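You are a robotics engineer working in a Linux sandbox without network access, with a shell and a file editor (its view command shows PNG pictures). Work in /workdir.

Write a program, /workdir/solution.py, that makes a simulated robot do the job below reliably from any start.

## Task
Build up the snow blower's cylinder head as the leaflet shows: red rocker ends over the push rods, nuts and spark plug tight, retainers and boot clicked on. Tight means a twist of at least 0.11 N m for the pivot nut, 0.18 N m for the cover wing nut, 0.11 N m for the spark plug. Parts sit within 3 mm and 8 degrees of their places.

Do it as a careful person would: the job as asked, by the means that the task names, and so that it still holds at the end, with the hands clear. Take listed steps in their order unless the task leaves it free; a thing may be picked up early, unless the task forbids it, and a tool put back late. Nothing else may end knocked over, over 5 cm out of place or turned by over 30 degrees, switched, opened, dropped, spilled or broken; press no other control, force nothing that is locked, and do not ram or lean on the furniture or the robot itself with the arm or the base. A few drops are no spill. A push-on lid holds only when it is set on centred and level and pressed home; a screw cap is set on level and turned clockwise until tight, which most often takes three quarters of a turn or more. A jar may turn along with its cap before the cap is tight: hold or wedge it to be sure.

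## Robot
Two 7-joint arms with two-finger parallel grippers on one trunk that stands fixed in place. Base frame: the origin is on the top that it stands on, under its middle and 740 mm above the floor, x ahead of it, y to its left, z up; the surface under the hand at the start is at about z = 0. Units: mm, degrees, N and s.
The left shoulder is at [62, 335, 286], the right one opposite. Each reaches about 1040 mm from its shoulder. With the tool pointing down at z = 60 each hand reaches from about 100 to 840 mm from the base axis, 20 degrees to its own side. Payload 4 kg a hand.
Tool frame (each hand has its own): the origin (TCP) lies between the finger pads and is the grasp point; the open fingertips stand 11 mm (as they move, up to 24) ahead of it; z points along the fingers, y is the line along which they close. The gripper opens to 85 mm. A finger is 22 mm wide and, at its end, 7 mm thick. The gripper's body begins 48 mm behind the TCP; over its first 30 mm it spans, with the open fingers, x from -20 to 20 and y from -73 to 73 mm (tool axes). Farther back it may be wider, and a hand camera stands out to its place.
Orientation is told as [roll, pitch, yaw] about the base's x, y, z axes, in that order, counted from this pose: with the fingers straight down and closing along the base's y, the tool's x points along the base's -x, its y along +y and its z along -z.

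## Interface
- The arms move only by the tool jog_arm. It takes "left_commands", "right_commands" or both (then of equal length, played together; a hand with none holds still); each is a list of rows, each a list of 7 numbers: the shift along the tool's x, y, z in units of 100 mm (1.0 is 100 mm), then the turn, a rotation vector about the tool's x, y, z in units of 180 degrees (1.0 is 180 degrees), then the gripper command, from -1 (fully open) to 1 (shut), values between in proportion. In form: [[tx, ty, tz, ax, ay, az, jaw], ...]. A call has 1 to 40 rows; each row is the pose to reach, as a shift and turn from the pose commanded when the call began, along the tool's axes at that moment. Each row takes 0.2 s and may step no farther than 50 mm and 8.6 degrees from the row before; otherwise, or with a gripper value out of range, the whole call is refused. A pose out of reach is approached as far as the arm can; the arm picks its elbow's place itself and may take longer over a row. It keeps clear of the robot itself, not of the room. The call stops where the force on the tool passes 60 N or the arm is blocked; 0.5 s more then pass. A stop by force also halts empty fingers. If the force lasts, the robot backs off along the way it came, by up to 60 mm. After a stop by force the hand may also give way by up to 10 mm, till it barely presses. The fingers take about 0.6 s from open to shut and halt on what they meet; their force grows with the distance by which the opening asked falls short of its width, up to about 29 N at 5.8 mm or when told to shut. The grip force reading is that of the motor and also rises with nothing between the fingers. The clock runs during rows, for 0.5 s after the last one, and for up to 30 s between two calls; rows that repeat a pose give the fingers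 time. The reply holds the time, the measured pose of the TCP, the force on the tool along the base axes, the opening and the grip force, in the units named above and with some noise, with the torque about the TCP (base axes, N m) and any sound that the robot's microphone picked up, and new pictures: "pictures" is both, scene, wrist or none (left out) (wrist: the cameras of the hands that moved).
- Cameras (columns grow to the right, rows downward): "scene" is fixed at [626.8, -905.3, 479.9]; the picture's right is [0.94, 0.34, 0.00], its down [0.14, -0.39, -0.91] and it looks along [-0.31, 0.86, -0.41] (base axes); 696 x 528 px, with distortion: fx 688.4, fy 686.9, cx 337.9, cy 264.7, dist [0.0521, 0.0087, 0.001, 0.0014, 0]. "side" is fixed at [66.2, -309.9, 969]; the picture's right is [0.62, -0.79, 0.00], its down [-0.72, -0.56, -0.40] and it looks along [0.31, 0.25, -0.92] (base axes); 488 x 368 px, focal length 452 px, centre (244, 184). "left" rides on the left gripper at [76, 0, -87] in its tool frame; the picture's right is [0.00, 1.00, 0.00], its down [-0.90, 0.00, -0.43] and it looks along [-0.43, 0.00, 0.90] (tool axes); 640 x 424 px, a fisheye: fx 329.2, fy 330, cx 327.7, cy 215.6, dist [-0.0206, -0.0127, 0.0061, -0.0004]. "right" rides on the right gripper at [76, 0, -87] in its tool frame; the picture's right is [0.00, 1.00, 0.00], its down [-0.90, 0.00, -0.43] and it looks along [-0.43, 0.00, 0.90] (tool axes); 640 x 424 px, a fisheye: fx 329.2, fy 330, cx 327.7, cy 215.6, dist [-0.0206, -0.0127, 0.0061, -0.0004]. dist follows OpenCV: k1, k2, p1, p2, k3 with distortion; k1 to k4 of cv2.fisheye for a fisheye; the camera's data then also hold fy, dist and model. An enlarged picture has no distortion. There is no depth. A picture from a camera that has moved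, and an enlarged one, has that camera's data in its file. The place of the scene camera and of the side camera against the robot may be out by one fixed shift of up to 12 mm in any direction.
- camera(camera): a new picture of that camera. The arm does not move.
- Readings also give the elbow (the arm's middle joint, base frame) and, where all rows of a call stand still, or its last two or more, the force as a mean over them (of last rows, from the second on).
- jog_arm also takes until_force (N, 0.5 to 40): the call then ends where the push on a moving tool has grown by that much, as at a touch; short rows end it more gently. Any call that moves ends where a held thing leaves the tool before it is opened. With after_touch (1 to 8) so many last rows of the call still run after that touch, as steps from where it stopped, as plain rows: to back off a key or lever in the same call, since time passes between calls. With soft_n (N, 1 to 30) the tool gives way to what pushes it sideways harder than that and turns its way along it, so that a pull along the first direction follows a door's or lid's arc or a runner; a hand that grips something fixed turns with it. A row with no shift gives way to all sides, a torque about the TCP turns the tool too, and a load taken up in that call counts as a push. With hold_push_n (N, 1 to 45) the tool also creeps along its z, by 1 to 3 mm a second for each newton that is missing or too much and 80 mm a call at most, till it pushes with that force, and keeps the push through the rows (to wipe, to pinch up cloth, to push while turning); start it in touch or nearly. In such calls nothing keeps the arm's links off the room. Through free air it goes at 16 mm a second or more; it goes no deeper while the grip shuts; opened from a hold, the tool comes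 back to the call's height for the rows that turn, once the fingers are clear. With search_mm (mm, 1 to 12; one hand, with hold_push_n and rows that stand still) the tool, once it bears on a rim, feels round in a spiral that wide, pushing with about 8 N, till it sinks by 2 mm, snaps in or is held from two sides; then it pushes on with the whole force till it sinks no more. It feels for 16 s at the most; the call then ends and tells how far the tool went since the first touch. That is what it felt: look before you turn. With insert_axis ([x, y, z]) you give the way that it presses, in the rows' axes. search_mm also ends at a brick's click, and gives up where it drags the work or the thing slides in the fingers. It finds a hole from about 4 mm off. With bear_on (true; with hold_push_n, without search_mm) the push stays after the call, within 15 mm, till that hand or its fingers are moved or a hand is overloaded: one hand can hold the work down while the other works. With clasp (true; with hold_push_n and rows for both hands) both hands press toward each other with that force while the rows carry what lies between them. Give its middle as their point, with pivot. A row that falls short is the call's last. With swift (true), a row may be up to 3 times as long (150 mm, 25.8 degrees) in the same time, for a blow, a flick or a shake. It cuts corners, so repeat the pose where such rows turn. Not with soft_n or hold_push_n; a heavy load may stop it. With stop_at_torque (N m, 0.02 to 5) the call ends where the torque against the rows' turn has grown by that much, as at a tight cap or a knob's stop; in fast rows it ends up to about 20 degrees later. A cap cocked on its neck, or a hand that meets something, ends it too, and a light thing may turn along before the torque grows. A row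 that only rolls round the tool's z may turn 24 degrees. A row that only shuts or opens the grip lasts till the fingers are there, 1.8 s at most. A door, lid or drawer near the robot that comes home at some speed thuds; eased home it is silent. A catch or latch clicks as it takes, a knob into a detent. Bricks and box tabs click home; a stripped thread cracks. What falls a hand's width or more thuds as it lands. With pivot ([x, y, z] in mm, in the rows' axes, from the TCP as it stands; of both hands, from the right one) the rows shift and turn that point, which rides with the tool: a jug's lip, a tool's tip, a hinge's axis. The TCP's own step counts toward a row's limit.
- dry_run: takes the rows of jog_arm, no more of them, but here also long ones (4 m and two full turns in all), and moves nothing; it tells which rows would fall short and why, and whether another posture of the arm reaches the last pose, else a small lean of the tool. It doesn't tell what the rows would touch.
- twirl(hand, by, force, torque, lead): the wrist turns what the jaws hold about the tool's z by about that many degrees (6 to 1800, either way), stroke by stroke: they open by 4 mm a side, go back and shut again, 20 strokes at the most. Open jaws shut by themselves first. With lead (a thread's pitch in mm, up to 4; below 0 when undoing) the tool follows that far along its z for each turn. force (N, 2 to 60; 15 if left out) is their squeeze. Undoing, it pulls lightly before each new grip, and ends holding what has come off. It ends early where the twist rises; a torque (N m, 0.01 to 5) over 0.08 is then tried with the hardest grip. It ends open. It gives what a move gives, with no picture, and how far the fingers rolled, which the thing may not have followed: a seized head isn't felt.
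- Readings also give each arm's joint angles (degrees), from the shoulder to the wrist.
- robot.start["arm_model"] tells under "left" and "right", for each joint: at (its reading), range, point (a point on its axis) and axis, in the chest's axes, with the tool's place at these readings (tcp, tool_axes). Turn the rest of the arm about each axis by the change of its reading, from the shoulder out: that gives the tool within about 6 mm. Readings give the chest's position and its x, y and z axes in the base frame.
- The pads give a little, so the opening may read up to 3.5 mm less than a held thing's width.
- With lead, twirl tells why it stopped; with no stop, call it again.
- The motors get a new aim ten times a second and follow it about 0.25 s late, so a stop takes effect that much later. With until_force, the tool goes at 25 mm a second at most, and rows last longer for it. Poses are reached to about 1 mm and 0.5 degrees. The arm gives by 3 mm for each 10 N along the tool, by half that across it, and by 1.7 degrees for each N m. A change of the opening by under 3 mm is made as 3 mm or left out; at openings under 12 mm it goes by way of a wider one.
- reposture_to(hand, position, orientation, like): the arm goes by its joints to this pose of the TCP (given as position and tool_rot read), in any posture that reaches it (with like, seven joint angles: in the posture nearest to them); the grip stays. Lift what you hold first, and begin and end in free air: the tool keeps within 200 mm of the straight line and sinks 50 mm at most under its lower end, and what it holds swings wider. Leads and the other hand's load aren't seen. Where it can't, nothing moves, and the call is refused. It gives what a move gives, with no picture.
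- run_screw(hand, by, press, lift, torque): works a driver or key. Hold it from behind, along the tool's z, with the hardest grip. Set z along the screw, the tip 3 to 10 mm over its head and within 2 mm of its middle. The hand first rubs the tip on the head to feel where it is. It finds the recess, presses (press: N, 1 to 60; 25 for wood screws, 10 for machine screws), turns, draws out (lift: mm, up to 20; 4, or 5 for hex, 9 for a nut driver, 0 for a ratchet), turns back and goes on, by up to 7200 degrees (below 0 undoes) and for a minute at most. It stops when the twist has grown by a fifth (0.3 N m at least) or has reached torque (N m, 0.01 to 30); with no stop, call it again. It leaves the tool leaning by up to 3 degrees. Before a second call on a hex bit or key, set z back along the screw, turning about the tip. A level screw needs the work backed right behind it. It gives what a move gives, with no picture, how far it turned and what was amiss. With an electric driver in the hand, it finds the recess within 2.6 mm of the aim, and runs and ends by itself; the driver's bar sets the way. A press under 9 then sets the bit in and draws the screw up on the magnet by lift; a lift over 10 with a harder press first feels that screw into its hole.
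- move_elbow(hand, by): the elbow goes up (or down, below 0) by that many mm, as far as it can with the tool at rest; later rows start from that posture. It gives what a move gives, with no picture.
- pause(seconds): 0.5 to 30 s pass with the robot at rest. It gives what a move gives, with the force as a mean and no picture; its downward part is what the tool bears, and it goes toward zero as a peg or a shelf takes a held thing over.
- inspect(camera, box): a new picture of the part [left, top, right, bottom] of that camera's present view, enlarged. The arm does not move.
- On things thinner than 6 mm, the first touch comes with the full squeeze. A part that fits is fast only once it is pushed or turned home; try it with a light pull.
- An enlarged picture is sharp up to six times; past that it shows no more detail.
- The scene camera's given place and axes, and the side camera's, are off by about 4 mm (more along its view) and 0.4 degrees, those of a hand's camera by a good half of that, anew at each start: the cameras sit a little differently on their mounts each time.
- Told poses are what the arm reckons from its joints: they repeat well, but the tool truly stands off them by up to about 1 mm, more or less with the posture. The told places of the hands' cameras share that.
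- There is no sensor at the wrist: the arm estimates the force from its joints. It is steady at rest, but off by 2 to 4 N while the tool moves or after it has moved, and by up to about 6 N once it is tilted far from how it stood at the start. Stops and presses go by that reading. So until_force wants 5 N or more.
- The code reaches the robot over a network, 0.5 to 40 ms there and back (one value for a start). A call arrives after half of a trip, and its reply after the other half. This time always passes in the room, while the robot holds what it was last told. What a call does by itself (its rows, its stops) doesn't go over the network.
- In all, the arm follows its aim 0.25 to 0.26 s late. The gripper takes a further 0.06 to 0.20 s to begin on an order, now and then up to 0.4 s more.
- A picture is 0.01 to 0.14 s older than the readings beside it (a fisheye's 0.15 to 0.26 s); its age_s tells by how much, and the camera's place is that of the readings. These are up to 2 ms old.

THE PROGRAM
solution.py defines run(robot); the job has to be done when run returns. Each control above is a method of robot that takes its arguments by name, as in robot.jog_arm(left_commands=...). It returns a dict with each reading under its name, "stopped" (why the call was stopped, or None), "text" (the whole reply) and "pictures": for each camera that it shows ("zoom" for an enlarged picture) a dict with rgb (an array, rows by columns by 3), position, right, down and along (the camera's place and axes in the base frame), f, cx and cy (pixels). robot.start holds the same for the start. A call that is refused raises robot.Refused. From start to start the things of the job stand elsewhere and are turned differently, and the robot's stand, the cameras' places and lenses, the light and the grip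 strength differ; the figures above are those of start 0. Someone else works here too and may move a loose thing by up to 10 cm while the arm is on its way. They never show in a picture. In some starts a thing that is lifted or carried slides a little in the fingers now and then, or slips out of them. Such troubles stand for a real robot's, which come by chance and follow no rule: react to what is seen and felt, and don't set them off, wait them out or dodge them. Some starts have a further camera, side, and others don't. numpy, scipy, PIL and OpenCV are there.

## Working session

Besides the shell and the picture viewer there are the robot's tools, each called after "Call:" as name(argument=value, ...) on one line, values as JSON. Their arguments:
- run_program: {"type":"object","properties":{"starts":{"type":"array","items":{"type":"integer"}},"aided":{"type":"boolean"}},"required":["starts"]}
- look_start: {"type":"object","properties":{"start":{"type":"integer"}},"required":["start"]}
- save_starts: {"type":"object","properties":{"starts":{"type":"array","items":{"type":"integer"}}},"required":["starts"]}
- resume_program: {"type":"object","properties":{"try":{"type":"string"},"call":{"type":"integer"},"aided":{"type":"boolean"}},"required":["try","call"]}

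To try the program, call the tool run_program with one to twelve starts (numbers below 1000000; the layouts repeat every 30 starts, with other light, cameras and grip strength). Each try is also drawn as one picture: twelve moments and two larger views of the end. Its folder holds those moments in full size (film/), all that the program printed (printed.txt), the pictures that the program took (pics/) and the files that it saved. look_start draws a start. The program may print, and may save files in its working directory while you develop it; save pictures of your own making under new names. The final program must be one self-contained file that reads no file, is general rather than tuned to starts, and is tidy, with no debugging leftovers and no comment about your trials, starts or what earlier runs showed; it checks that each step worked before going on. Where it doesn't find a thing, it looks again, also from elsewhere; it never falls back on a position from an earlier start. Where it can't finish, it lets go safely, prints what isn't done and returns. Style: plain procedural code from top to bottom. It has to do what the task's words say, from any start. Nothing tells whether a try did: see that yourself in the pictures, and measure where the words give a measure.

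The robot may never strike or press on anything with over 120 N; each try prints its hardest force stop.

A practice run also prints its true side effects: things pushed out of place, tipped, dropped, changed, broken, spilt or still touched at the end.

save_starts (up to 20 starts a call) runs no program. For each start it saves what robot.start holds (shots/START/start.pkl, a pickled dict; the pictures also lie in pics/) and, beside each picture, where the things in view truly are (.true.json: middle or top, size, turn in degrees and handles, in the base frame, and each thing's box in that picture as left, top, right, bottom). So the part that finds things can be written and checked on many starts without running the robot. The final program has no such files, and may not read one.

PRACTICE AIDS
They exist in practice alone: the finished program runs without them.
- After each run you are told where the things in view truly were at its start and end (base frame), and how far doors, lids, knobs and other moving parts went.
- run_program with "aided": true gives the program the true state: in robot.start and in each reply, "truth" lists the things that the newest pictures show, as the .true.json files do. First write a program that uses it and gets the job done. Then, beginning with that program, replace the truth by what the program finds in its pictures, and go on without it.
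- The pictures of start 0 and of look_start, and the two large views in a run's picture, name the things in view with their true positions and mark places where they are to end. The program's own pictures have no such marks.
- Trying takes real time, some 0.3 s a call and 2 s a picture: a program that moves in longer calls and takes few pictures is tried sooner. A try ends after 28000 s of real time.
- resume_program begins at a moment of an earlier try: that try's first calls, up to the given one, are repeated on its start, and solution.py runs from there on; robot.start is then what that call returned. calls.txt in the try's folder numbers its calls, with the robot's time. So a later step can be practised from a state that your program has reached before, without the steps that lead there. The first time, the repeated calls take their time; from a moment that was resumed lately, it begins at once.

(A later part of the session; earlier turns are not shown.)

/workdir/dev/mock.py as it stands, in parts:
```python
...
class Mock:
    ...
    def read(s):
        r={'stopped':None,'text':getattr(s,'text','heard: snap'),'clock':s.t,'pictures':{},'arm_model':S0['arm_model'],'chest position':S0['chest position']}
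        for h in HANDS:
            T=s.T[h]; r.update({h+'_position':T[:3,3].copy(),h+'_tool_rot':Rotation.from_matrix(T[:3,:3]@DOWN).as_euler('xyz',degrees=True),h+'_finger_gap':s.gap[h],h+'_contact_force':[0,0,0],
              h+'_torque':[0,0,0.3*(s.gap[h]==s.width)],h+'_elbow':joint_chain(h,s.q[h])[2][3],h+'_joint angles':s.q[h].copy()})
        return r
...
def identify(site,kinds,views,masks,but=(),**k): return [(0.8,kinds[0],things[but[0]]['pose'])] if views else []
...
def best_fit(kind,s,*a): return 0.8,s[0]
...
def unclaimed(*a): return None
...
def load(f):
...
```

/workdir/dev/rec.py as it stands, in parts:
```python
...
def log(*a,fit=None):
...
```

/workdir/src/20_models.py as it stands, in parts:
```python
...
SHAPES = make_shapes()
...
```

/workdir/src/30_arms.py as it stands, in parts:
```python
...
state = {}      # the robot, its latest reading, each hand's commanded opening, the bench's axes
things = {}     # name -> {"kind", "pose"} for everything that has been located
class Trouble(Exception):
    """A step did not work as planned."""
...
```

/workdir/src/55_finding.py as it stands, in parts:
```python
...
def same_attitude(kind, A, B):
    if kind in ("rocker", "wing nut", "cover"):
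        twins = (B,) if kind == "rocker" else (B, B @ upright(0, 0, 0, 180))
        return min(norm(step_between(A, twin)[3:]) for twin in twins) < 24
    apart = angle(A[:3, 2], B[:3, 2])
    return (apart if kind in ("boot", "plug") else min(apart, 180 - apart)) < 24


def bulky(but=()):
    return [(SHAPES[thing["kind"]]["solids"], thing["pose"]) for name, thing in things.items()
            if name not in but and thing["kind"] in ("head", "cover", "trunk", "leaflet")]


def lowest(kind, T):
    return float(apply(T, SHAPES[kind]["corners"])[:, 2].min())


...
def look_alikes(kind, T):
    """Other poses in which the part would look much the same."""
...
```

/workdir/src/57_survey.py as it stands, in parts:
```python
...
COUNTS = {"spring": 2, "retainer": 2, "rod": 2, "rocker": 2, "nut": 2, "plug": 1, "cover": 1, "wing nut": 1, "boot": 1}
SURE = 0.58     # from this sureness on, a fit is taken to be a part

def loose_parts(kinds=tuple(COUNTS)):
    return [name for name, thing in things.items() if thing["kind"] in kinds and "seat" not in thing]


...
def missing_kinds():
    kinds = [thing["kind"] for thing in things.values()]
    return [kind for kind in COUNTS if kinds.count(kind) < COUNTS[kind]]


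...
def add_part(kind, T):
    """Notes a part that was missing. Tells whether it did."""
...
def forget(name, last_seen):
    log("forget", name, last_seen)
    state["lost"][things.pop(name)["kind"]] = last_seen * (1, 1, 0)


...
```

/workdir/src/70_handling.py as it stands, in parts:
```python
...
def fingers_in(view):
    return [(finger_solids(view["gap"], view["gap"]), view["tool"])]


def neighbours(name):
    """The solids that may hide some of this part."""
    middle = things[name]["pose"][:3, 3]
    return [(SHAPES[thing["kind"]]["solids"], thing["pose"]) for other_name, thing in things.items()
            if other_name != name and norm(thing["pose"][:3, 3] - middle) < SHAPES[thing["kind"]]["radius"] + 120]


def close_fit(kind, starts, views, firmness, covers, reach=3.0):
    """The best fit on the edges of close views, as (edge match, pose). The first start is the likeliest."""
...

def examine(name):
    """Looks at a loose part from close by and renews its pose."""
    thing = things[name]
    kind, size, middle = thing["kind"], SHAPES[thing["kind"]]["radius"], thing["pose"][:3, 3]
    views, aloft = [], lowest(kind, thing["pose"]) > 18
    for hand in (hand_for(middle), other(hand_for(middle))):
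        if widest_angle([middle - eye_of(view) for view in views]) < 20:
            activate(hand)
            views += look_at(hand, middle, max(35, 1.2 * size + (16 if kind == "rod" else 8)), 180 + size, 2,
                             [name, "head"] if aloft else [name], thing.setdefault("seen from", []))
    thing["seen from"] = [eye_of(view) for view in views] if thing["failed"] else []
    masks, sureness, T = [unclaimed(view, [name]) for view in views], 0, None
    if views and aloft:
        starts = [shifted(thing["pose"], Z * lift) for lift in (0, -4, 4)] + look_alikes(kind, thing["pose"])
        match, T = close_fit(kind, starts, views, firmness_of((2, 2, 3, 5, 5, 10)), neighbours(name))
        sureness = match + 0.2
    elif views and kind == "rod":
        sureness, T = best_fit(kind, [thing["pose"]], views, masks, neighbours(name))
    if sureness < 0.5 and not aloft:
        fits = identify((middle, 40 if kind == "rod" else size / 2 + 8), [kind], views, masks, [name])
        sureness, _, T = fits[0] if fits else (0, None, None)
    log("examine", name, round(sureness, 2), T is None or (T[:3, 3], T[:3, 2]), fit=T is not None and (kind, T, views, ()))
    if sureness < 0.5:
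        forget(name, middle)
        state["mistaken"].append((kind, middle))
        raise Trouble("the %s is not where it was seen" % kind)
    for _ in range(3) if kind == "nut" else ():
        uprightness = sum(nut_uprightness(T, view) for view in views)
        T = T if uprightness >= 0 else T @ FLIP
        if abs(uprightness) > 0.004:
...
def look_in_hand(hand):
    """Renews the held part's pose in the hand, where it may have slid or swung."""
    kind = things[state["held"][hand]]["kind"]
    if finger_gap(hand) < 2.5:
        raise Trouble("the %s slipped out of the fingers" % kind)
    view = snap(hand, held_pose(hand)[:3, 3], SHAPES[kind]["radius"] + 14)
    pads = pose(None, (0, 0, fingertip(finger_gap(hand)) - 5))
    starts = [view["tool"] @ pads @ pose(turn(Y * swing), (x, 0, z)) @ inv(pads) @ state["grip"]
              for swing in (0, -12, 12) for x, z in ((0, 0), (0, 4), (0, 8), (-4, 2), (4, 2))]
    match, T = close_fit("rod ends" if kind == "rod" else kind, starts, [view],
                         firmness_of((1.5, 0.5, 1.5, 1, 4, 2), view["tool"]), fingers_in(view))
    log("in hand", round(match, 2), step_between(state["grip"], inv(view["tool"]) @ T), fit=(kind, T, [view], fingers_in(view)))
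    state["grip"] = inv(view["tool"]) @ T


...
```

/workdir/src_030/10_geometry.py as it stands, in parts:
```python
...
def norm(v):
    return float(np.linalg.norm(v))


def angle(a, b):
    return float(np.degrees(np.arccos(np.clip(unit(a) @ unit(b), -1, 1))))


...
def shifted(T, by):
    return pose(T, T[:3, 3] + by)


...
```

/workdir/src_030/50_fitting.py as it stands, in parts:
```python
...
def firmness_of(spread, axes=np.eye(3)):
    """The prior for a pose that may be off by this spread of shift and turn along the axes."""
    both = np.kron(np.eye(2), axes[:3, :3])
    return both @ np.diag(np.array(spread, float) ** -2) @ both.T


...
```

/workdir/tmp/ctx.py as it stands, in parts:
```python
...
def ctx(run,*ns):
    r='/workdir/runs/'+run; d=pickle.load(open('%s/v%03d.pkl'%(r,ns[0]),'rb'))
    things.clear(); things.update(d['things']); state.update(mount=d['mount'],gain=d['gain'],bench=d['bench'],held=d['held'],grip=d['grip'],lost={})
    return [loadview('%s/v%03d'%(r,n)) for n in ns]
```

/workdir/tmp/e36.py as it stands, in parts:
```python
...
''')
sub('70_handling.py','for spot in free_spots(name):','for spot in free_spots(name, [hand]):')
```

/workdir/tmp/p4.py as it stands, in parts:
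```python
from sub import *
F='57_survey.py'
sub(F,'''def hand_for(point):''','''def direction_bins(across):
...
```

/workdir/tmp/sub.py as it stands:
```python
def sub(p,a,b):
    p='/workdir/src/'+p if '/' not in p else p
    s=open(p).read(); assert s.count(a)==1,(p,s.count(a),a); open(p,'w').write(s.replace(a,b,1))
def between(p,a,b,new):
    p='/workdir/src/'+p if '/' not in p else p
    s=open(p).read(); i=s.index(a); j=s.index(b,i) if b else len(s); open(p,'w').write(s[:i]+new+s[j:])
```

View /workdir/tmp/a.png

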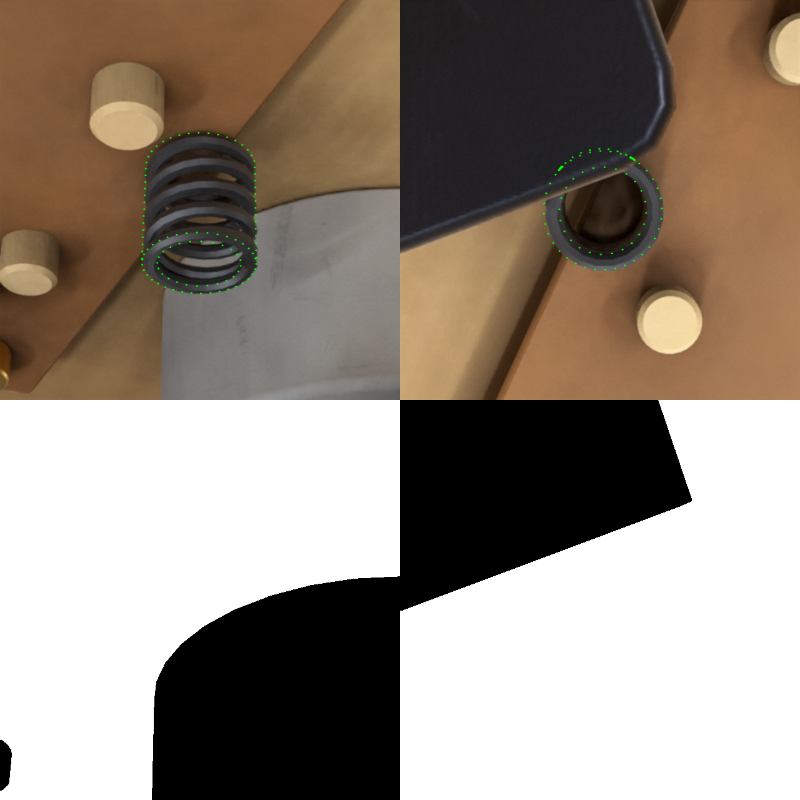

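```bash
cd /workdir; export OMP_NUM_THREADS=1; cp -r src src_031; cat > tmp/e1.py <<'E'
from sub import *
sub('70_handling.py','''def examine(name):
''','''def relabel(name, kind, T):
    """Notes that the part is of another kind. What has been taken for that kind so far has to be found anew."""
    doubtful = [name] + ([] if kind in missing_kinds() else loose_parts([kind]))
    clue = things[doubtful[-1]]["pose"][:3, 3]
    for each in doubtful:
        forget(each, clue)
    add_part(kind, T)


def fit_on_bench(name, views):
    """The best fit of a part that rests on the bench or a board, as (sureness, pose), unless another kind fits far better."""
    kind, before = things[name]["kind"], things[name]["pose"]
    masks = [unclaimed(view, [name]) for view in views]
    sureness, T = best_fit(kind, [before], views, masks, neighbours(name) if kind == "rod" else bulky([name]))
    if kind == "rod" and sureness >= 0.5:
        return sureness, T
    kinds = [each for each in SMALL if each in missing_kinds() or loose_parts([each])] if kind in SMALL else [kind]
    fits = identify((before[:3, 3], 40 if kind == "rod" else SHAPES[kind]["radius"] / 2 + 8), kinds, views, masks, [name])
    log("rivals", round(sureness, 2), [(round(fit[0], 2), fit[1]) for fit in fits])
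    sureness, T = max([(sureness, T)] + [(score, P) for score, each, P in fits if each == kind and score > sureness + 0.02],
                      key=lambda fit: fit[0])
    if fits and fits[0][0] > max(SURE, sureness + 0.1):
        relabel(name, *fits[0][1:])
        raise Trouble("what was taken for a %s is a %s" % (kind, fits[0][1]))
    return sureness, T


def examine(name):
''')
between('70_handling.py','    masks, sureness, T = [unclaimed(view, [name]) for view in views], 0, None','    log("examine"','''    sureness, T = 0, None
    if views and aloft:
        starts = [shifted(thing["pose"], Z * lift) for lift in (0, -4, 4)] + look_alikes(kind, thing["pose"])
        match, T = close_fit(kind, starts, views, firmness_of((2, 2, 3, 5, 5, 10)), neighbours(name))
        sureness = match + 0.2
    elif views:
        sureness, T = fit_on_bench(name, views)
''')
sub('57_survey.py','SURE = 0.58 ','SMALL = ("spring", "retainer", "rocker", "nut", "plug", "wing nut", "boot")\nSURE = 0.58 ')
E
PYTHONPATH=tmp python3 tmp/e1.py; cat > tmp/reex.py <<'E'
import sys; sys.path.insert(0,'/workdir/tmp')
from ctx import *
import re, off
off.log=lambda *a,**k:None
n=0
for f in sorted(sum([glob.glob('/workdir/runs/%s/log.txt'%r) for r in sys.argv[1:]],[])):
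    run=f.split('/')[3]; last=[]
    for l in open(f):
        m=re.search(r'inspect -> v(\d+)',l)
        if m: last.append(int(m.group(1)))
        elif l.startswith('examine'):
            mm=re.match(r'examine (.*? \d) (\S+)',l); name=mm.group(1); s=float(mm.group(2)); kind=name[:-2]; ns=last[-2:]; last=[]
            if len(ns)<2: continue
            views=ctx(run,*ns); state['mistaken']=[]
            if name not in things or lowest(kind,things[name]['pose'])>18: continue
            old=pickle.load(open('/workdir/runs/%s/v%03d.pkl'%(run,ns[0]),'rb')).get('fit'); n+=1
            try: s2,T=fit_on_bench(name,views)
            except Trouble as e: print(run,name,ns,s,'TROUBLE',e,state['lost'],flush=True); continue
            if (s<0.5)!=(s2<0.5) or s>=0.5 and old and (norm((T-old[1])[:3,3])>0.7 or not same_attitude(kind,T,old[1]) or min(angle(T[:3,2],old[1][:3,2]),180-angle(T[:3,2],old[1][:3,2]))>5 and kind!='rocker'):
                print(run,name,ns,s,round(s2,2),old and (old[1][:3,3],old[1][:3,2]),T[:3,3],T[:3,2],flush=True)
        elif not l.startswith(('#','alike','reposture','SWING')): last=[]
print(n)
E
(timeout 560 python3 tmp/reex.py '031_*' > tmp/re31.txt 2>&1 &  timeout 560 python3 tmp/reex.py '030_*' > tmp/re30.txt 2>&1; wait); cut -c1-230 tmp/re31.txt tmp/re30.txt
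```

```text
031_start184 spring 1 [32, 33] 0.58 0.6 (array([ 53.29, -41.02,   9.75]), array([ 0.8,  0.6, -0. ])) [ 53.87 -41.32  10.22] [ 0.79  0.62 -0.  ]
031_start184 nut 2 [128, 129] 0.62 0.8 (array([173.06, 110.33,  20.89]), array([-0.78,  0.51,  0.37])) [173.54 110.09  20.62] [-0.91  0.41  0.  ]
031_start204 spring 1 [16, 17] 0.52 0.51 (array([78.83, 15.25, 18.38]), array([ 0.44, -0.12,  0.89])) [81.81 14.34 22.88] [0.01 0.01 1.  ]
031_start208 nut 2 [116, 117] 0.69 TROUBLE what was taken for a nut is a wing nut {'nut': array([103.98,   1.72,   0.  ])}
031_start208 nut 2 [123, 124] 0.7 TROUBLE what was taken for a nut is a wing nut {'nut': array([103.98,   1.72,   0.  ])}
268
030_start154 spring 2 [24, 25] 0.57 0.63 (array([ 67.36, -13.83,  21.85]), array([ 0.7 ,  0.71, -0.  ])) [ 65.97 -12.98  10.35] [ 0.71  0.7  -0.  ]
030_start163 spring 1 [16, 17] 0.75 0.76 (array([65.4 , 79.35, 23.75]), array([0.01, 0.01, 1.  ])) [65.51 79.44 22.84] [-0. -0.  1.]
030_start163 rod 1 [98, 99] 0.34 0.74 (array([ 315.26, -323.07,   33.18]), array([ 0., -0.,  1.])) [ 322.32 -310.07   33.28] [ 0. -0.  1.]
030_start166 spring 1 [16, 17] 0.67 0.66 (array([136.49, -70.66,   9.94]), array([0., 0., 1.])) [134.57 -70.68  10.76] [0. 0. 1.]
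030_start172 boot 1 [211, 212] 0.77 0.81 (array([ 496.41, -561.35,   18.13]), array([-0.18, -0.89, -0.41])) [ 496.43 -561.71   17.32] [-0.18 -0.87 -0.45]
240
```

```bash
cd /workdir; grep -A14 "^examine spring 1" runs/030_start166/log.txt | grep -v "^#.*jog" | cut -c1-200 | head -12; grep -A24 "^examine spring 1" runs/030_start166/log.txt | grep -E "^(standoff|gap|in hand)" | head -4;  cat dev/mk.sh dev/full.py dev/allmock.sh; grep -n "def identify" -A4 dev/*.py | head -20
```

```text
examine spring 1 0.67 (array([136.49, -70.66,   9.94]), array([0., 0., 1.]))
PLAN spring 1 ('right', 1, array([ 0.71,  0.71,  0.  ,  0.  ,  0.71, -0.71,  0.  ,  0.  ,  0.  ,  0.  , -1.  , 19.34]), 4.0, 1.6)
#45 inspect -> v018 0 spring
standoff 0.73 [-2.03 -0.07  0.59 -0.2   0.5  -0.05]
gap 20.0 20
#52 inspect -> v019 0 spring
head 0.65 [-0.2  -0.32  0.    0.    0.    0.03]
standoff 0.73 [-2.03 -0.07  0.59 -0.2   0.5  -0.05]
gap 20.0 20
in hand 0.71 [-0.15  0.38 -0.04  0.03 -2.25 -0.39]
#!/bin/bash
# mk.sh exp.py [checkpoint.pkl]
cd /workdir
cat src/[1-7]*.py dev/rec.py $1 > solution.py
if [ -n "$2" ]; then python3 - "$2" >> solution.py <<'P'
import sys,base64,zlib,pickle
b=open(sys.argv[1],'rb').read(); print('CP=%r'%base64.b64encode(zlib.compress(b))); print('call',pickle.loads(b)[2],file=sys.stderr)
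P
fi
python3 -m py_compile solution.py
_do_step=do_step
def do_step(kind,place):
    i=STEPS.index((kind,place)); DBG['tag']='%d %s'%(i,kind); state['step']=i; checkpoint(i); log('=====STEP',i,kind,'t',state['reading']['clock'],'real',round(time.time()-DBG['t0']))
    return _do_step(kind,place)
_run=run
def run(robot):
    import traceback
    try:
        if 'CP' in globals():
            restore(robot)
            for kind,place in STEPS[state['step']:globals().get('UPTO',14)]:
                t=do_step(kind,place)
                if t: print('FAILED',t); break
            leave()
        else: _run(robot)
    except Exception: traceback.print_exc(); log(traceback.format_exc())
    print('real',round(time.time()-DBG['t0']),'cpu',round(time.process_time()),'views',DBG['n'],'troubles',sum('TROUBLE' in l for l in open('log.txt')))
#!/bin/bash
cd /workdir/dev; export OMP_NUM_THREADS=1; mkdir -p ../tmp/mock
for k in ${@:-$(seq 0 29)}; do echo $k; done | xargs -P${P:-2} -I{} sh -c 'timeout 900 python3 -u mock.py worlds/{} > ../tmp/mock/{}.txt 2>&1 || echo "{} TIMEOUT" >> ../tmp/mock/{}.txt'
dev/mock.py:67:def identify(site,kinds,views,masks,but=(),**k): return [(0.8,kinds[0],things[but[0]]['pose'])] if views else []
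dev/mock.py-68-def fitted(kind,T,*a): return 0.8,T
dev/mock.py-69-def best_fit(kind,s,*a): return 0.8,s[0]
dev/mock.py-70-def refine(form,T,*a,**k): return T
dev/mock.py-71-def edge_match(*a,**k): return 0.6
```

```bash
cd /workdir; export OMP_NUM_THREADS=1; cat > dev/clean.py <<'E'
"""builds the final file: src/ without the log lines"""
import ast,glob,sys
text=''.join(open(f).read() for f in sorted(glob.glob('/workdir/src/[1-7]*.py')))
tree=ast.parse(text); drop=set()
for n in ast.walk(tree):
    if isinstance(n,ast.Expr) and isinstance(n.value,ast.Call) and getattr(n.value.func,'id','')=='log': drop|=set(range(n.lineno,n.end_lineno+1))
out=''.join(l for i,l in enumerate(text.splitlines(True),1) if i not in drop)
tree=ast.parse(out)
open(sys.argv[1],'w').write(out)
top={n.name for n in tree.body if isinstance(n,(ast.FunctionDef,ast.ClassDef))}|{t.id for n in tree.body if isinstance(n,ast.Assign) for x in n.targets for t in ast.walk(x) if isinstance(t,ast.Name)}
used={n.id for n in ast.walk(tree) if isinstance(n,ast.Name) and isinstance(n.ctx,ast.Load)}
print('unused top-level',sorted(top-used))
import builtins
for f in ast.walk(tree):
    if isinstance(f,ast.FunctionDef):
        st={n.id for n in ast.walk(f) if isinstance(n,ast.Name) and isinstance(n.ctx,ast.Store)}|{a.arg for g in ast.walk(f) if isinstance(g,ast.arguments) for a in g.args}
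        ld={n.id for n in ast.walk(f) if isinstance(n,ast.Name) and isinstance(n.ctx,ast.Load)}
        if st-ld-{'_'}: print('unused in',f.name,st-ld-{'_'})
allst={n.id for n in ast.walk(tree) if isinstance(n,ast.Name) and isinstance(n.ctx,ast.Store)}|{a.arg for g in ast.walk(tree) if isinstance(g,ast.arguments) for a in g.args+[x for x in (g.vararg,g.kwarg) if x]}|{n.name for n in ast.walk(tree) if isinstance(n,(ast.FunctionDef,ast.ClassDef,ast.ExceptHandler))}|{a.asname or a.name for n in ast.walk(tree) if isinstance(n,(ast.Import,ast.ImportFrom)) for a in n.names}
print('undefined',sorted(used-allst-set(dir(builtins))))
print(len(out.splitlines()),'lines; longest',max(map(len,out.splitlines())),'over 130:',sum(len(l)>130 for l in out.splitlines()))
E
python3 dev/clean.py tmp/final.py; dev/allmock.sh 3 28; dev/showmock.sh 3 28; cat src/10_geometry.py src/20_models.py
```

```text
unused top-level []
unused in look_in_hand {'match'}
undefined []
2616 lines; longest 134 over 130: 5
3  r r r r r r r r nut r1[84] nut r2>r1[84] plu r3>l2>r1[296] r win r1[296] boo r2>r1 t 929 pics 156 unw 12 elbow 164 {}
28  r l ret l2>r1>r3>r2>r1~ r r r roc r2>r1 roc r3>l2>l1 nut l1[84] nut l3>r2>r1[80] plu r3>r2>r1[296] r win r1[296] boo r2>r1 t 1142 pics 194 unw 7 elbow 192 {}
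import cv2
import numpy as np
from scipy.spatial import ConvexHull, cKDTree
from scipy.spatial.transform import Rotation

# --------------------------------------------------------------------------------------
# Geometry. Units are mm and degrees; a pose is a 4x4 matrix.
# --------------------------------------------------------------------------------------

X, Y, Z = np.eye(3)
FLIP = np.diag([1.0, -1.0, -1.0, 1.0])


def unit(v):
    v = np.asarray(v, float)
    return v / (np.linalg.norm(v, axis=-1, keepdims=True) + 1e-12)


def norm(v):
    return float(np.linalg.norm(v))


def angle(a, b):
    return float(np.degrees(np.arccos(np.clip(unit(a) @ unit(b), -1, 1))))


def wrap(degrees):
    return (degrees + 180) % 360 - 180


def turn(rotvec):
    return cv2.Rodrigues(np.radians(np.asarray(rotvec, float)))[0]


def rotvec_of(R):
    return np.degrees(Rotation.from_matrix(R[:3, :3]).as_rotvec())


def turn_between(a, b):
    axis = np.cross(a, b)
    if norm(axis) < 1e-9:
        axis = np.cross(a, X if abs(a[0]) < 0.9 else Y)
    return turn(unit(axis) * angle(a, b))


def pose(R=None, p=(0, 0, 0)):
    T = np.eye(4)
    if R is not None:
        T[:3, :3] = R[:3, :3]
    T[:3, 3] = p
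    return T


def upright(x, y, z, yaw):
    return pose(turn(Z * yaw), (x, y, z))


def yaw_of(T):
    return float(np.degrees(np.arctan2(T[1, 0], T[0, 0])))


def levelled(T):
    return upright(T[0, 3], T[1, 3], 0, yaw_of(T))


def inv(T):
    return pose(T[:3, :3].T, -T[:3, :3].T @ T[:3, 3])


def apply(T, points):
    return np.asarray(points, float) @ T[:3, :3].T + T[:3, 3]


def shifted(T, by):
    return pose(T, T[:3, 3] + by)


def nudged(T, step):
    """The pose after a shift step[:3] and a turn step[3:] about its own origin."""
    return pose(turn(step[3:]) @ T[:3, :3], T[:3, 3] + step[:3])


def step_between(A, B):
    return np.r_[B[:3, 3] - A[:3, 3], rotvec_of(B[:3, :3] @ A[:3, :3].T)]


# --------------------------------------------------------------------------------------
# Shapes are unions of convex solids, with sample points on their edges and faces.
# --------------------------------------------------------------------------------------


def solid(points, colour, traced=True):
    """The convex hull of the points. Only a traced solid's edges are sought in pictures."""
    points = np.asarray(points, float)
    hull = ConvexHull(points)
    normals = hull.equations[:, :3]
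    face, corner = np.nonzero((hull.neighbors > np.arange(len(normals))[:, None])
                              & ((normals[:, None] * normals[hull.neighbors]).sum(axis=2) < 0.99999))
    edges = np.stack([points[hull.simplices[face, corner - 1]], points[hull.simplices[face, corner - 2]],
                      normals[face], normals[hull.neighbors[face, corner]]], axis=1)
    return {"corners": points[hull.vertices], "middle": points.mean(axis=0), "faces": points[hull.simplices], "edges": edges,
            "planes": np.unique(hull.equations.round(6), axis=0), "colour": colour, "traced": traced}


def block(xs, ys, zs, colour, traced=True):
    return solid([(x, y, z) for x in xs for y in ys for z in zs], colour, traced)


def lathe(profile, colour, at=(0, 0), sides=36, phase=0, traced=True):
    """A convex solid of revolution about z; the profile lists (radius, height)."""
    a = np.radians(phase + np.arange(sides) * 360 / sides)
    return solid([(at[0] + r * np.cos(t), at[1] + r * np.sin(t), z) for r, z in profile for t in a], colour, traced)


def post(radius, z0, z1, colour, at=(0, 0), **more):
    return lathe([(radius, z0), (radius, z1)], colour, at, **more)


def inside(body, points, depth):
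    within = ((points > body["corners"].min(axis=0)) & (points < body["corners"].max(axis=0))).all(axis=1)
    within[within] = (points[within] @ body["planes"][:, :3].T + body["planes"][:, 3]).max(axis=1) < -depth
    return within


def face_points(body, spacing):
    """Points spread over the faces, in strips along each triangle's longest side."""
    found = []
    for corners in body["faces"]:
        sides = np.linalg.norm(corners - corners[[1, 2, 0]], axis=1)
        a, b, c = np.roll(corners, -sides.argmax(), axis=0)
        u = np.linspace(0, 1, int(sides.max() / spacing * 1.3) + 2)[:, None, None]
        v = np.linspace(0, 1, int(sides.min() / spacing * 1.3) + 2)[None, :, None]
        tip, near, far = (a, b, c) if sides.argmin() == (sides.argmax() + 1) % 3 else (b, a, c)
        found.append((tip + u * (near - tip + v * (far - near))).reshape(-1, 3))
    points = np.concatenate(found)
    return points[np.unique(np.round(points / spacing) @ [1, 1e3, 1e6], return_index=True)[1]]


def shape(solids, holes=(), trace_step=1.5, cloud_step=2.5):
    """Holes are (x, y, z, radius, side): round mouths that open along side * z."""
    rows = [np.zeros((0, 14))]
    for body in solids:
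        if body["traced"]:
            length = np.linalg.norm(body["edges"][:, 1] - body["edges"][:, 0], axis=1)
            count = np.maximum(1, np.round(length / trace_step)).astype(int)
            a, b, n1, n2 = np.repeat(body["edges"], count, axis=0).transpose(1, 0, 2)
            share = np.concatenate([(np.arange(n) + 0.5) / n for n in count])[:, None]
            rows.append(np.c_[a + share * (b - a), unit(b - a), n1, n2, np.repeat(np.minimum(1, length / trace_step), count),
                              np.zeros(len(a))])
    for x, y, z, radius, side in holes:
        for t in np.linspace(0, 2 * np.pi, 24, endpoint=False):
            c, s = np.cos(t), np.sin(t)
            rows.append([[x + radius * c, y + radius * s, z, -s, c, 0, 0, 0, side, 0, 0, side, 1, 1]])
    rows = np.concatenate(rows)
    cloud = np.concatenate([face_points(body, cloud_step) for body in solids])
    for body in solids:
        rows = rows[~inside(body, rows[:, :3], 0.05)]
        cloud = cloud[~inside(body, cloud, 0.05)]
    corners = np.concatenate([body["corners"] for body in solids])
    return {"solids": solids, "holes": holes, "points": rows[:, :3], "along": rows[:, 3:6], "n1": rows[:, 6:9],
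            "n2": rows[:, 9:12], "weight": rows[:, 12],
            "sharp": ((rows[:, 6:9] * rows[:, 9:12]).sum(1) < 0.8) | (rows[:, 13] > 0),
            "cloud": np.concatenate([cloud, corners]), "corners": corners,
            "radius": np.linalg.norm(corners, axis=1).max()}


def hidden_by(solids, points, eye):
    """Which of the points the solids hide from the eye (all in the solids' frame)."""
    hidden = np.zeros(len(points), bool)
    sight = unit(points - eye)
    for body in solids:
        middle = body["middle"]
        reach = np.linalg.norm(body["corners"] - middle, axis=1).max()
        near = np.flatnonzero(~hidden & (norm(middle - eye) ** 2 - (sight @ (middle - eye)) ** 2 < reach ** 2))
        if len(near):
            normals, offsets = body["planes"][:, :3], body["planes"][:, 3] + 0.08
            a, b = points[near] @ normals.T + offsets, normals @ eye + offsets
            t = a / np.where(np.abs(a - b) < 1e-9, 1e-9, a - b)
            enter = np.where(a > 0, np.where(b < 0, t, 2), 0).max(axis=1)
            leave = np.where((a <= 0) & (b > 0), t, 1).min(axis=1)
            hidden[near] = enter < leave
    return hidden


# --------------------------------------------------------------------------------------
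# The things of the job. A part's origin is its middle, and its z points up once it is fitted.
# --------------------------------------------------------------------------------------

DECK = 52.0
VALVES_X = (0.0, -48.0)
VALVE_Y, ROD_Y = -30.0, 30.0
CENTRE_STUD = (-24.0, 0.0)
PLUG_HOLE = (66.0, 0.0)
STEM_TOP, SEAT, STUD_TOP, CENTRE_STUD_TOP, BOSS_TOP = 86.0, 86.9, 109.1, 144.4, 56.0


def head_shape():
    solids = [block((-100, 100), (-75, 75), (0, 18.3), "pine"),
              block((-84, 84), (-57, 57), (18.3, DECK), "deck"),
              block((-83.8, 83.8), (-60.7, 60.7), (46.5, 48.4), "deck"),
              block((-83, 83), (-60, 60), (22, 47), "deck", False),
              post(11.5, DECK, BOSS_TOP, "deck", PLUG_HOLE),
              lathe([(3, DECK), (3, CENTRE_STUD_TOP - 1.2), (1.8, CENTRE_STUD_TOP)], "steel", CENTRE_STUD, 24)]
    holes = [(*PLUG_HOLE, BOSS_TOP, 7.2, 1)]
    for side in (-1, 1):
        solids += [post(7.4, DECK, 57.2, "dark", (70, 42 * side), sides=6, phase=30),
                   block((-70.5, 22.5), (46.6 * side, 48.5 * side), (DECK, 57.3), "deck"),
                   block((-24 + 44.6 * side, -24 + 46.5 * side), (-46.6, 46.6), (DECK, 57.3), "deck")]
    for x in VALVES_X:
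        solids += [lathe([(6.7, DECK), (6.7, 59.6), (3.1, 62.2)], "brass", (x, VALVE_Y), 24),
                   lathe([(2.95, DECK), (2.95, STEM_TOP - 1), (2, STEM_TOP)], "steel", (x, VALVE_Y), 24),
                   lathe([(2.95, SEAT), (2.95, STUD_TOP - 1), (2, STUD_TOP)], "dark", (x, 0), 24),
                   block((x - 10.5, x + 10.5), (-6.65, 6.65), (DECK, SEAT), "deck"),
                   block((x - 10.5, x - 8.7), (-6.65, 6.65), (SEAT, 92.1), "deck"),
                   block((x + 8.7, x + 10.5), (-6.65, 6.65), (SEAT, 92.1), "deck")]
        holes.append((x, ROD_Y, DECK, 3.5, 1))
    return shape(solids, holes, 2.5, 3)


def bore(radius, z0, z1):
    return [(0, 0, z0, radius, -1), (0, 0, z1, radius, 1)]


def drum(radius, half, chamfer, colour):
    return lathe([(radius - chamfer, -half), (radius, chamfer - half), (radius, half - chamfer), (radius - chamfer, half)], colour)


def make_shapes():
    wing = ((6, -7.9), (6, -1.1), (13.9, 9.1), (18.7, 8.2), (18.7, 0.7), (13, -5.9))
    wings = [solid([(side * x, y, z) for x, z in wing for y in (-2, 2)], "steel") for side in (-1, 1)]
    nose = solid([(x, y, z) for x in (-5, 5)
                  for y, z in ((-11.9, -6.5), (-11.9, 4.4), (-29.1, 0.4), (-36, -2.5), (-36, -6.5))], "dark")
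    tail = solid([(side * (6 - cut), y, z) for side in (-1, 1) for cut, z in ((1.5, -6.5), (0, -5), (0, 0), (1.5, 1.55))
                  for y in (11.9, 36 - cut)], "dark")
    ribs = [block((-38, 38), (y - 1.2, y + 1.2), (26.3, 27.6), "orange") for y in (-42, -34, -26, 26, 34, 42)]
    rod = shape([lathe([(1.5, -33.2), (3, -31.7), (3, 31.7), (1.5, 33.2)], "steel", sides=24)])
    return {
        "head": head_shape(),
        "spring": shape([post(10.05, -10.5, 10.5, "dark")], bore(7.35, -10.5, 10.5)),
        "retainer": shape([drum(10.95, 3.9, 0.55, "gold")], bore(4.85, -3.9, 3.9)),
        "rod": rod,
        # A rod's sides go with any straight edge, so where it could be mistaken its ends count for more.
        "rod ends": {**rod, "weight": rod["weight"] * np.where(np.abs(rod["along"][:, 2]) > 0.99, 0.1, 1)},
        "rocker": shape([block((-6.85, 6.85), (-11.9, 11.9), (-6.5, 4.45), "dark"), tail, nose,
                         post(4.65, 1.55, 6, "red", (0, 30), sides=6, phase=30)], bore(3.7, -6.5, 4.45)),
        "nut": shape([post(8.25, -6.3, 6.3, "steel")], [(0, 0, -6.3, 4.3, -1), (0, 0, 6.3, 3.4, 1)]),
        "plug": shape([lathe([(5.3, -29.8), (6.75, -28.35), (6.75, -16.8)], "dark"),
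                       post(11.5, -16.8, -5.9, "steel", sides=6, phase=30), lathe([(6, -5.9), (6, 20.7), (4.5, 22.2)], "white"),
                       lathe([(3, 22.2), (3, 29.2), (2.4, 29.8)], "steel", sides=24)]),
        "cover": shape([block((-50.9, 50.9), (-52.9, 52.9), (-39.3, 26.3), "orange"), post(14.8, 26.3, 39.3, "orange"), *ribs],
                       [(0, 0, 39.3, 3.75, 1)], 3, 4),
        "wing nut": shape([post(8, -9.1, 1.1, "steel"), *wings], bore(3.4, -9.1, 1.1)),
        "boot": shape([lathe([(10, -20), (10, 16.9), (7, 20)], "dark")], [(0, 0, -20, 6.85, -1)]),
        "small board": shape([block((-99.7, 99.7), (-84.7, 84.7), (0, 11.7), "board"),
                              *[post(10.5, 11.7, 31.6, "pine", (x, 60)) for x in (-80, 80)],
                              *[post(5.6, 11.7, 19.8, "pine", (x, -62.4)) for x in (-27, 27)]], (), 3, 3),
        "large board": shape([block((-109.7, 109.7), (-84.7, 84.7), (0, 11.7), "board"),
                              post(14.2, 11.7, 23, "pine", (-68.5, 60)), post(4.5, 11.7, 20.7, "pine", (-68.5, 0))], (), 3, 3),
        "leaflet": shape([solid([(x, y + t, z) for x in (-210, 210) for y, z in ((0, 0), (140, 264)) for t in (0, 4)],
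                                "paper")], (), 8, 10),
        "trunk": shape([post(52, 0, 45, "robot", traced=False), post(48, 45, 64, "robot", traced=False),
                        post(34, 64, 86, "robot", traced=False), block((-115, 70), (-28, 28), (84, 105), "robot", False),
                        solid([(x + 18 * np.cos(t), 18 * np.sin(t), z) for x, z in ((0, 105), (-110, 750))
                               for t in np.arange(12) * np.pi / 6], "robot", False)], (), 3, 5),
        "arm base": shape([post(58, 0, 345, "robot", sides=16, traced=False)], (), 3, 8),
    }


SHAPES = make_shapes()


def fingertip(gap):
    """How far the fingertips stand ahead of the TCP at this opening."""
    return float(np.sqrt(57.5 ** 2 - (gap / 2 - 5.7) ** 2) - 33)


def finger_solids(narrow, wide):
    """The room that the fingers take up between two openings."""
    solids = []
    inner, outer, tip, back = narrow / 2, wide / 2, fingertip(narrow), fingertip(wide)
    for side in (-1, 1):
        for section in ([(11, inner, tip), (11, outer + 7.5, tip), (11, inner, back - 42), (11, outer + 7.5, back - 42)],
                        [(8, outer + 6, tip - 3), (8, outer + 13, tip - 3), (13.5, outer + 6, back - 40),
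                         (13.5, outer + 27, back - 40)],
                        [(19.5, inner, tip - 41.5), (19.5, outer + 14, tip - 41.5), (19.5, outer + 33, tip - 46),
                         (19.5, max(63, outer + 33), -58), (19.5, 70, -98), (19.5, 5, -98)]):
            solids.append(solid([(s * x, side * y, z) for x, y, z in section for s in (-1, 1)], "robot", False))
    return solids


PALM = [block((-20, 20), (-36, 36), (-80, -52), "robot", False),
        lathe([(30, -78), (39, -95), (39, -140)], "robot", sides=12, traced=False),
        solid([(x, y, z) for x, z in ((35, -122), (60, -98), (88, -88), (101, -116), (40, -142)) for y in (-16, 16)],
              "robot", False),
        block((-68, -35), (-16, 16), (-136, -87), "robot", False),
        block((0, 76), (-49, 49), (-182, -140), "robot", False),
        post(49, -360, -140, "robot", sides=12, traced=False)]
```

```bash
cd /workdir; export OMP_NUM_THREADS=1; cat > tmp/e2.py <<'E'
from sub import *
sub('70_handling.py','''    match, T = close_fit("rod ends" if kind == "rod" else kind, starts, [view],
                         firmness_of((1.5, 0.5, 1.5, 1, 4, 2), view["tool"]), fingers_in(view))
    log("in hand", round(match, 2), step''','''    _, T = close_fit("rod ends" if kind == "rod" else kind, starts, [view],
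                     firmness_of((1.5, 0.5, 1.5, 1, 4, 2), view["tool"]), fingers_in(view))
    log("in hand", round(_, 2), step''')
E
PYTHONPATH=tmp python3 tmp/e2.py; python3 dev/clean.py tmp/final.py; dev/mk.sh dev/full.py
```

```text
unused top-level []
undefined []
2616 lines; longest 134 over 130: 5
```

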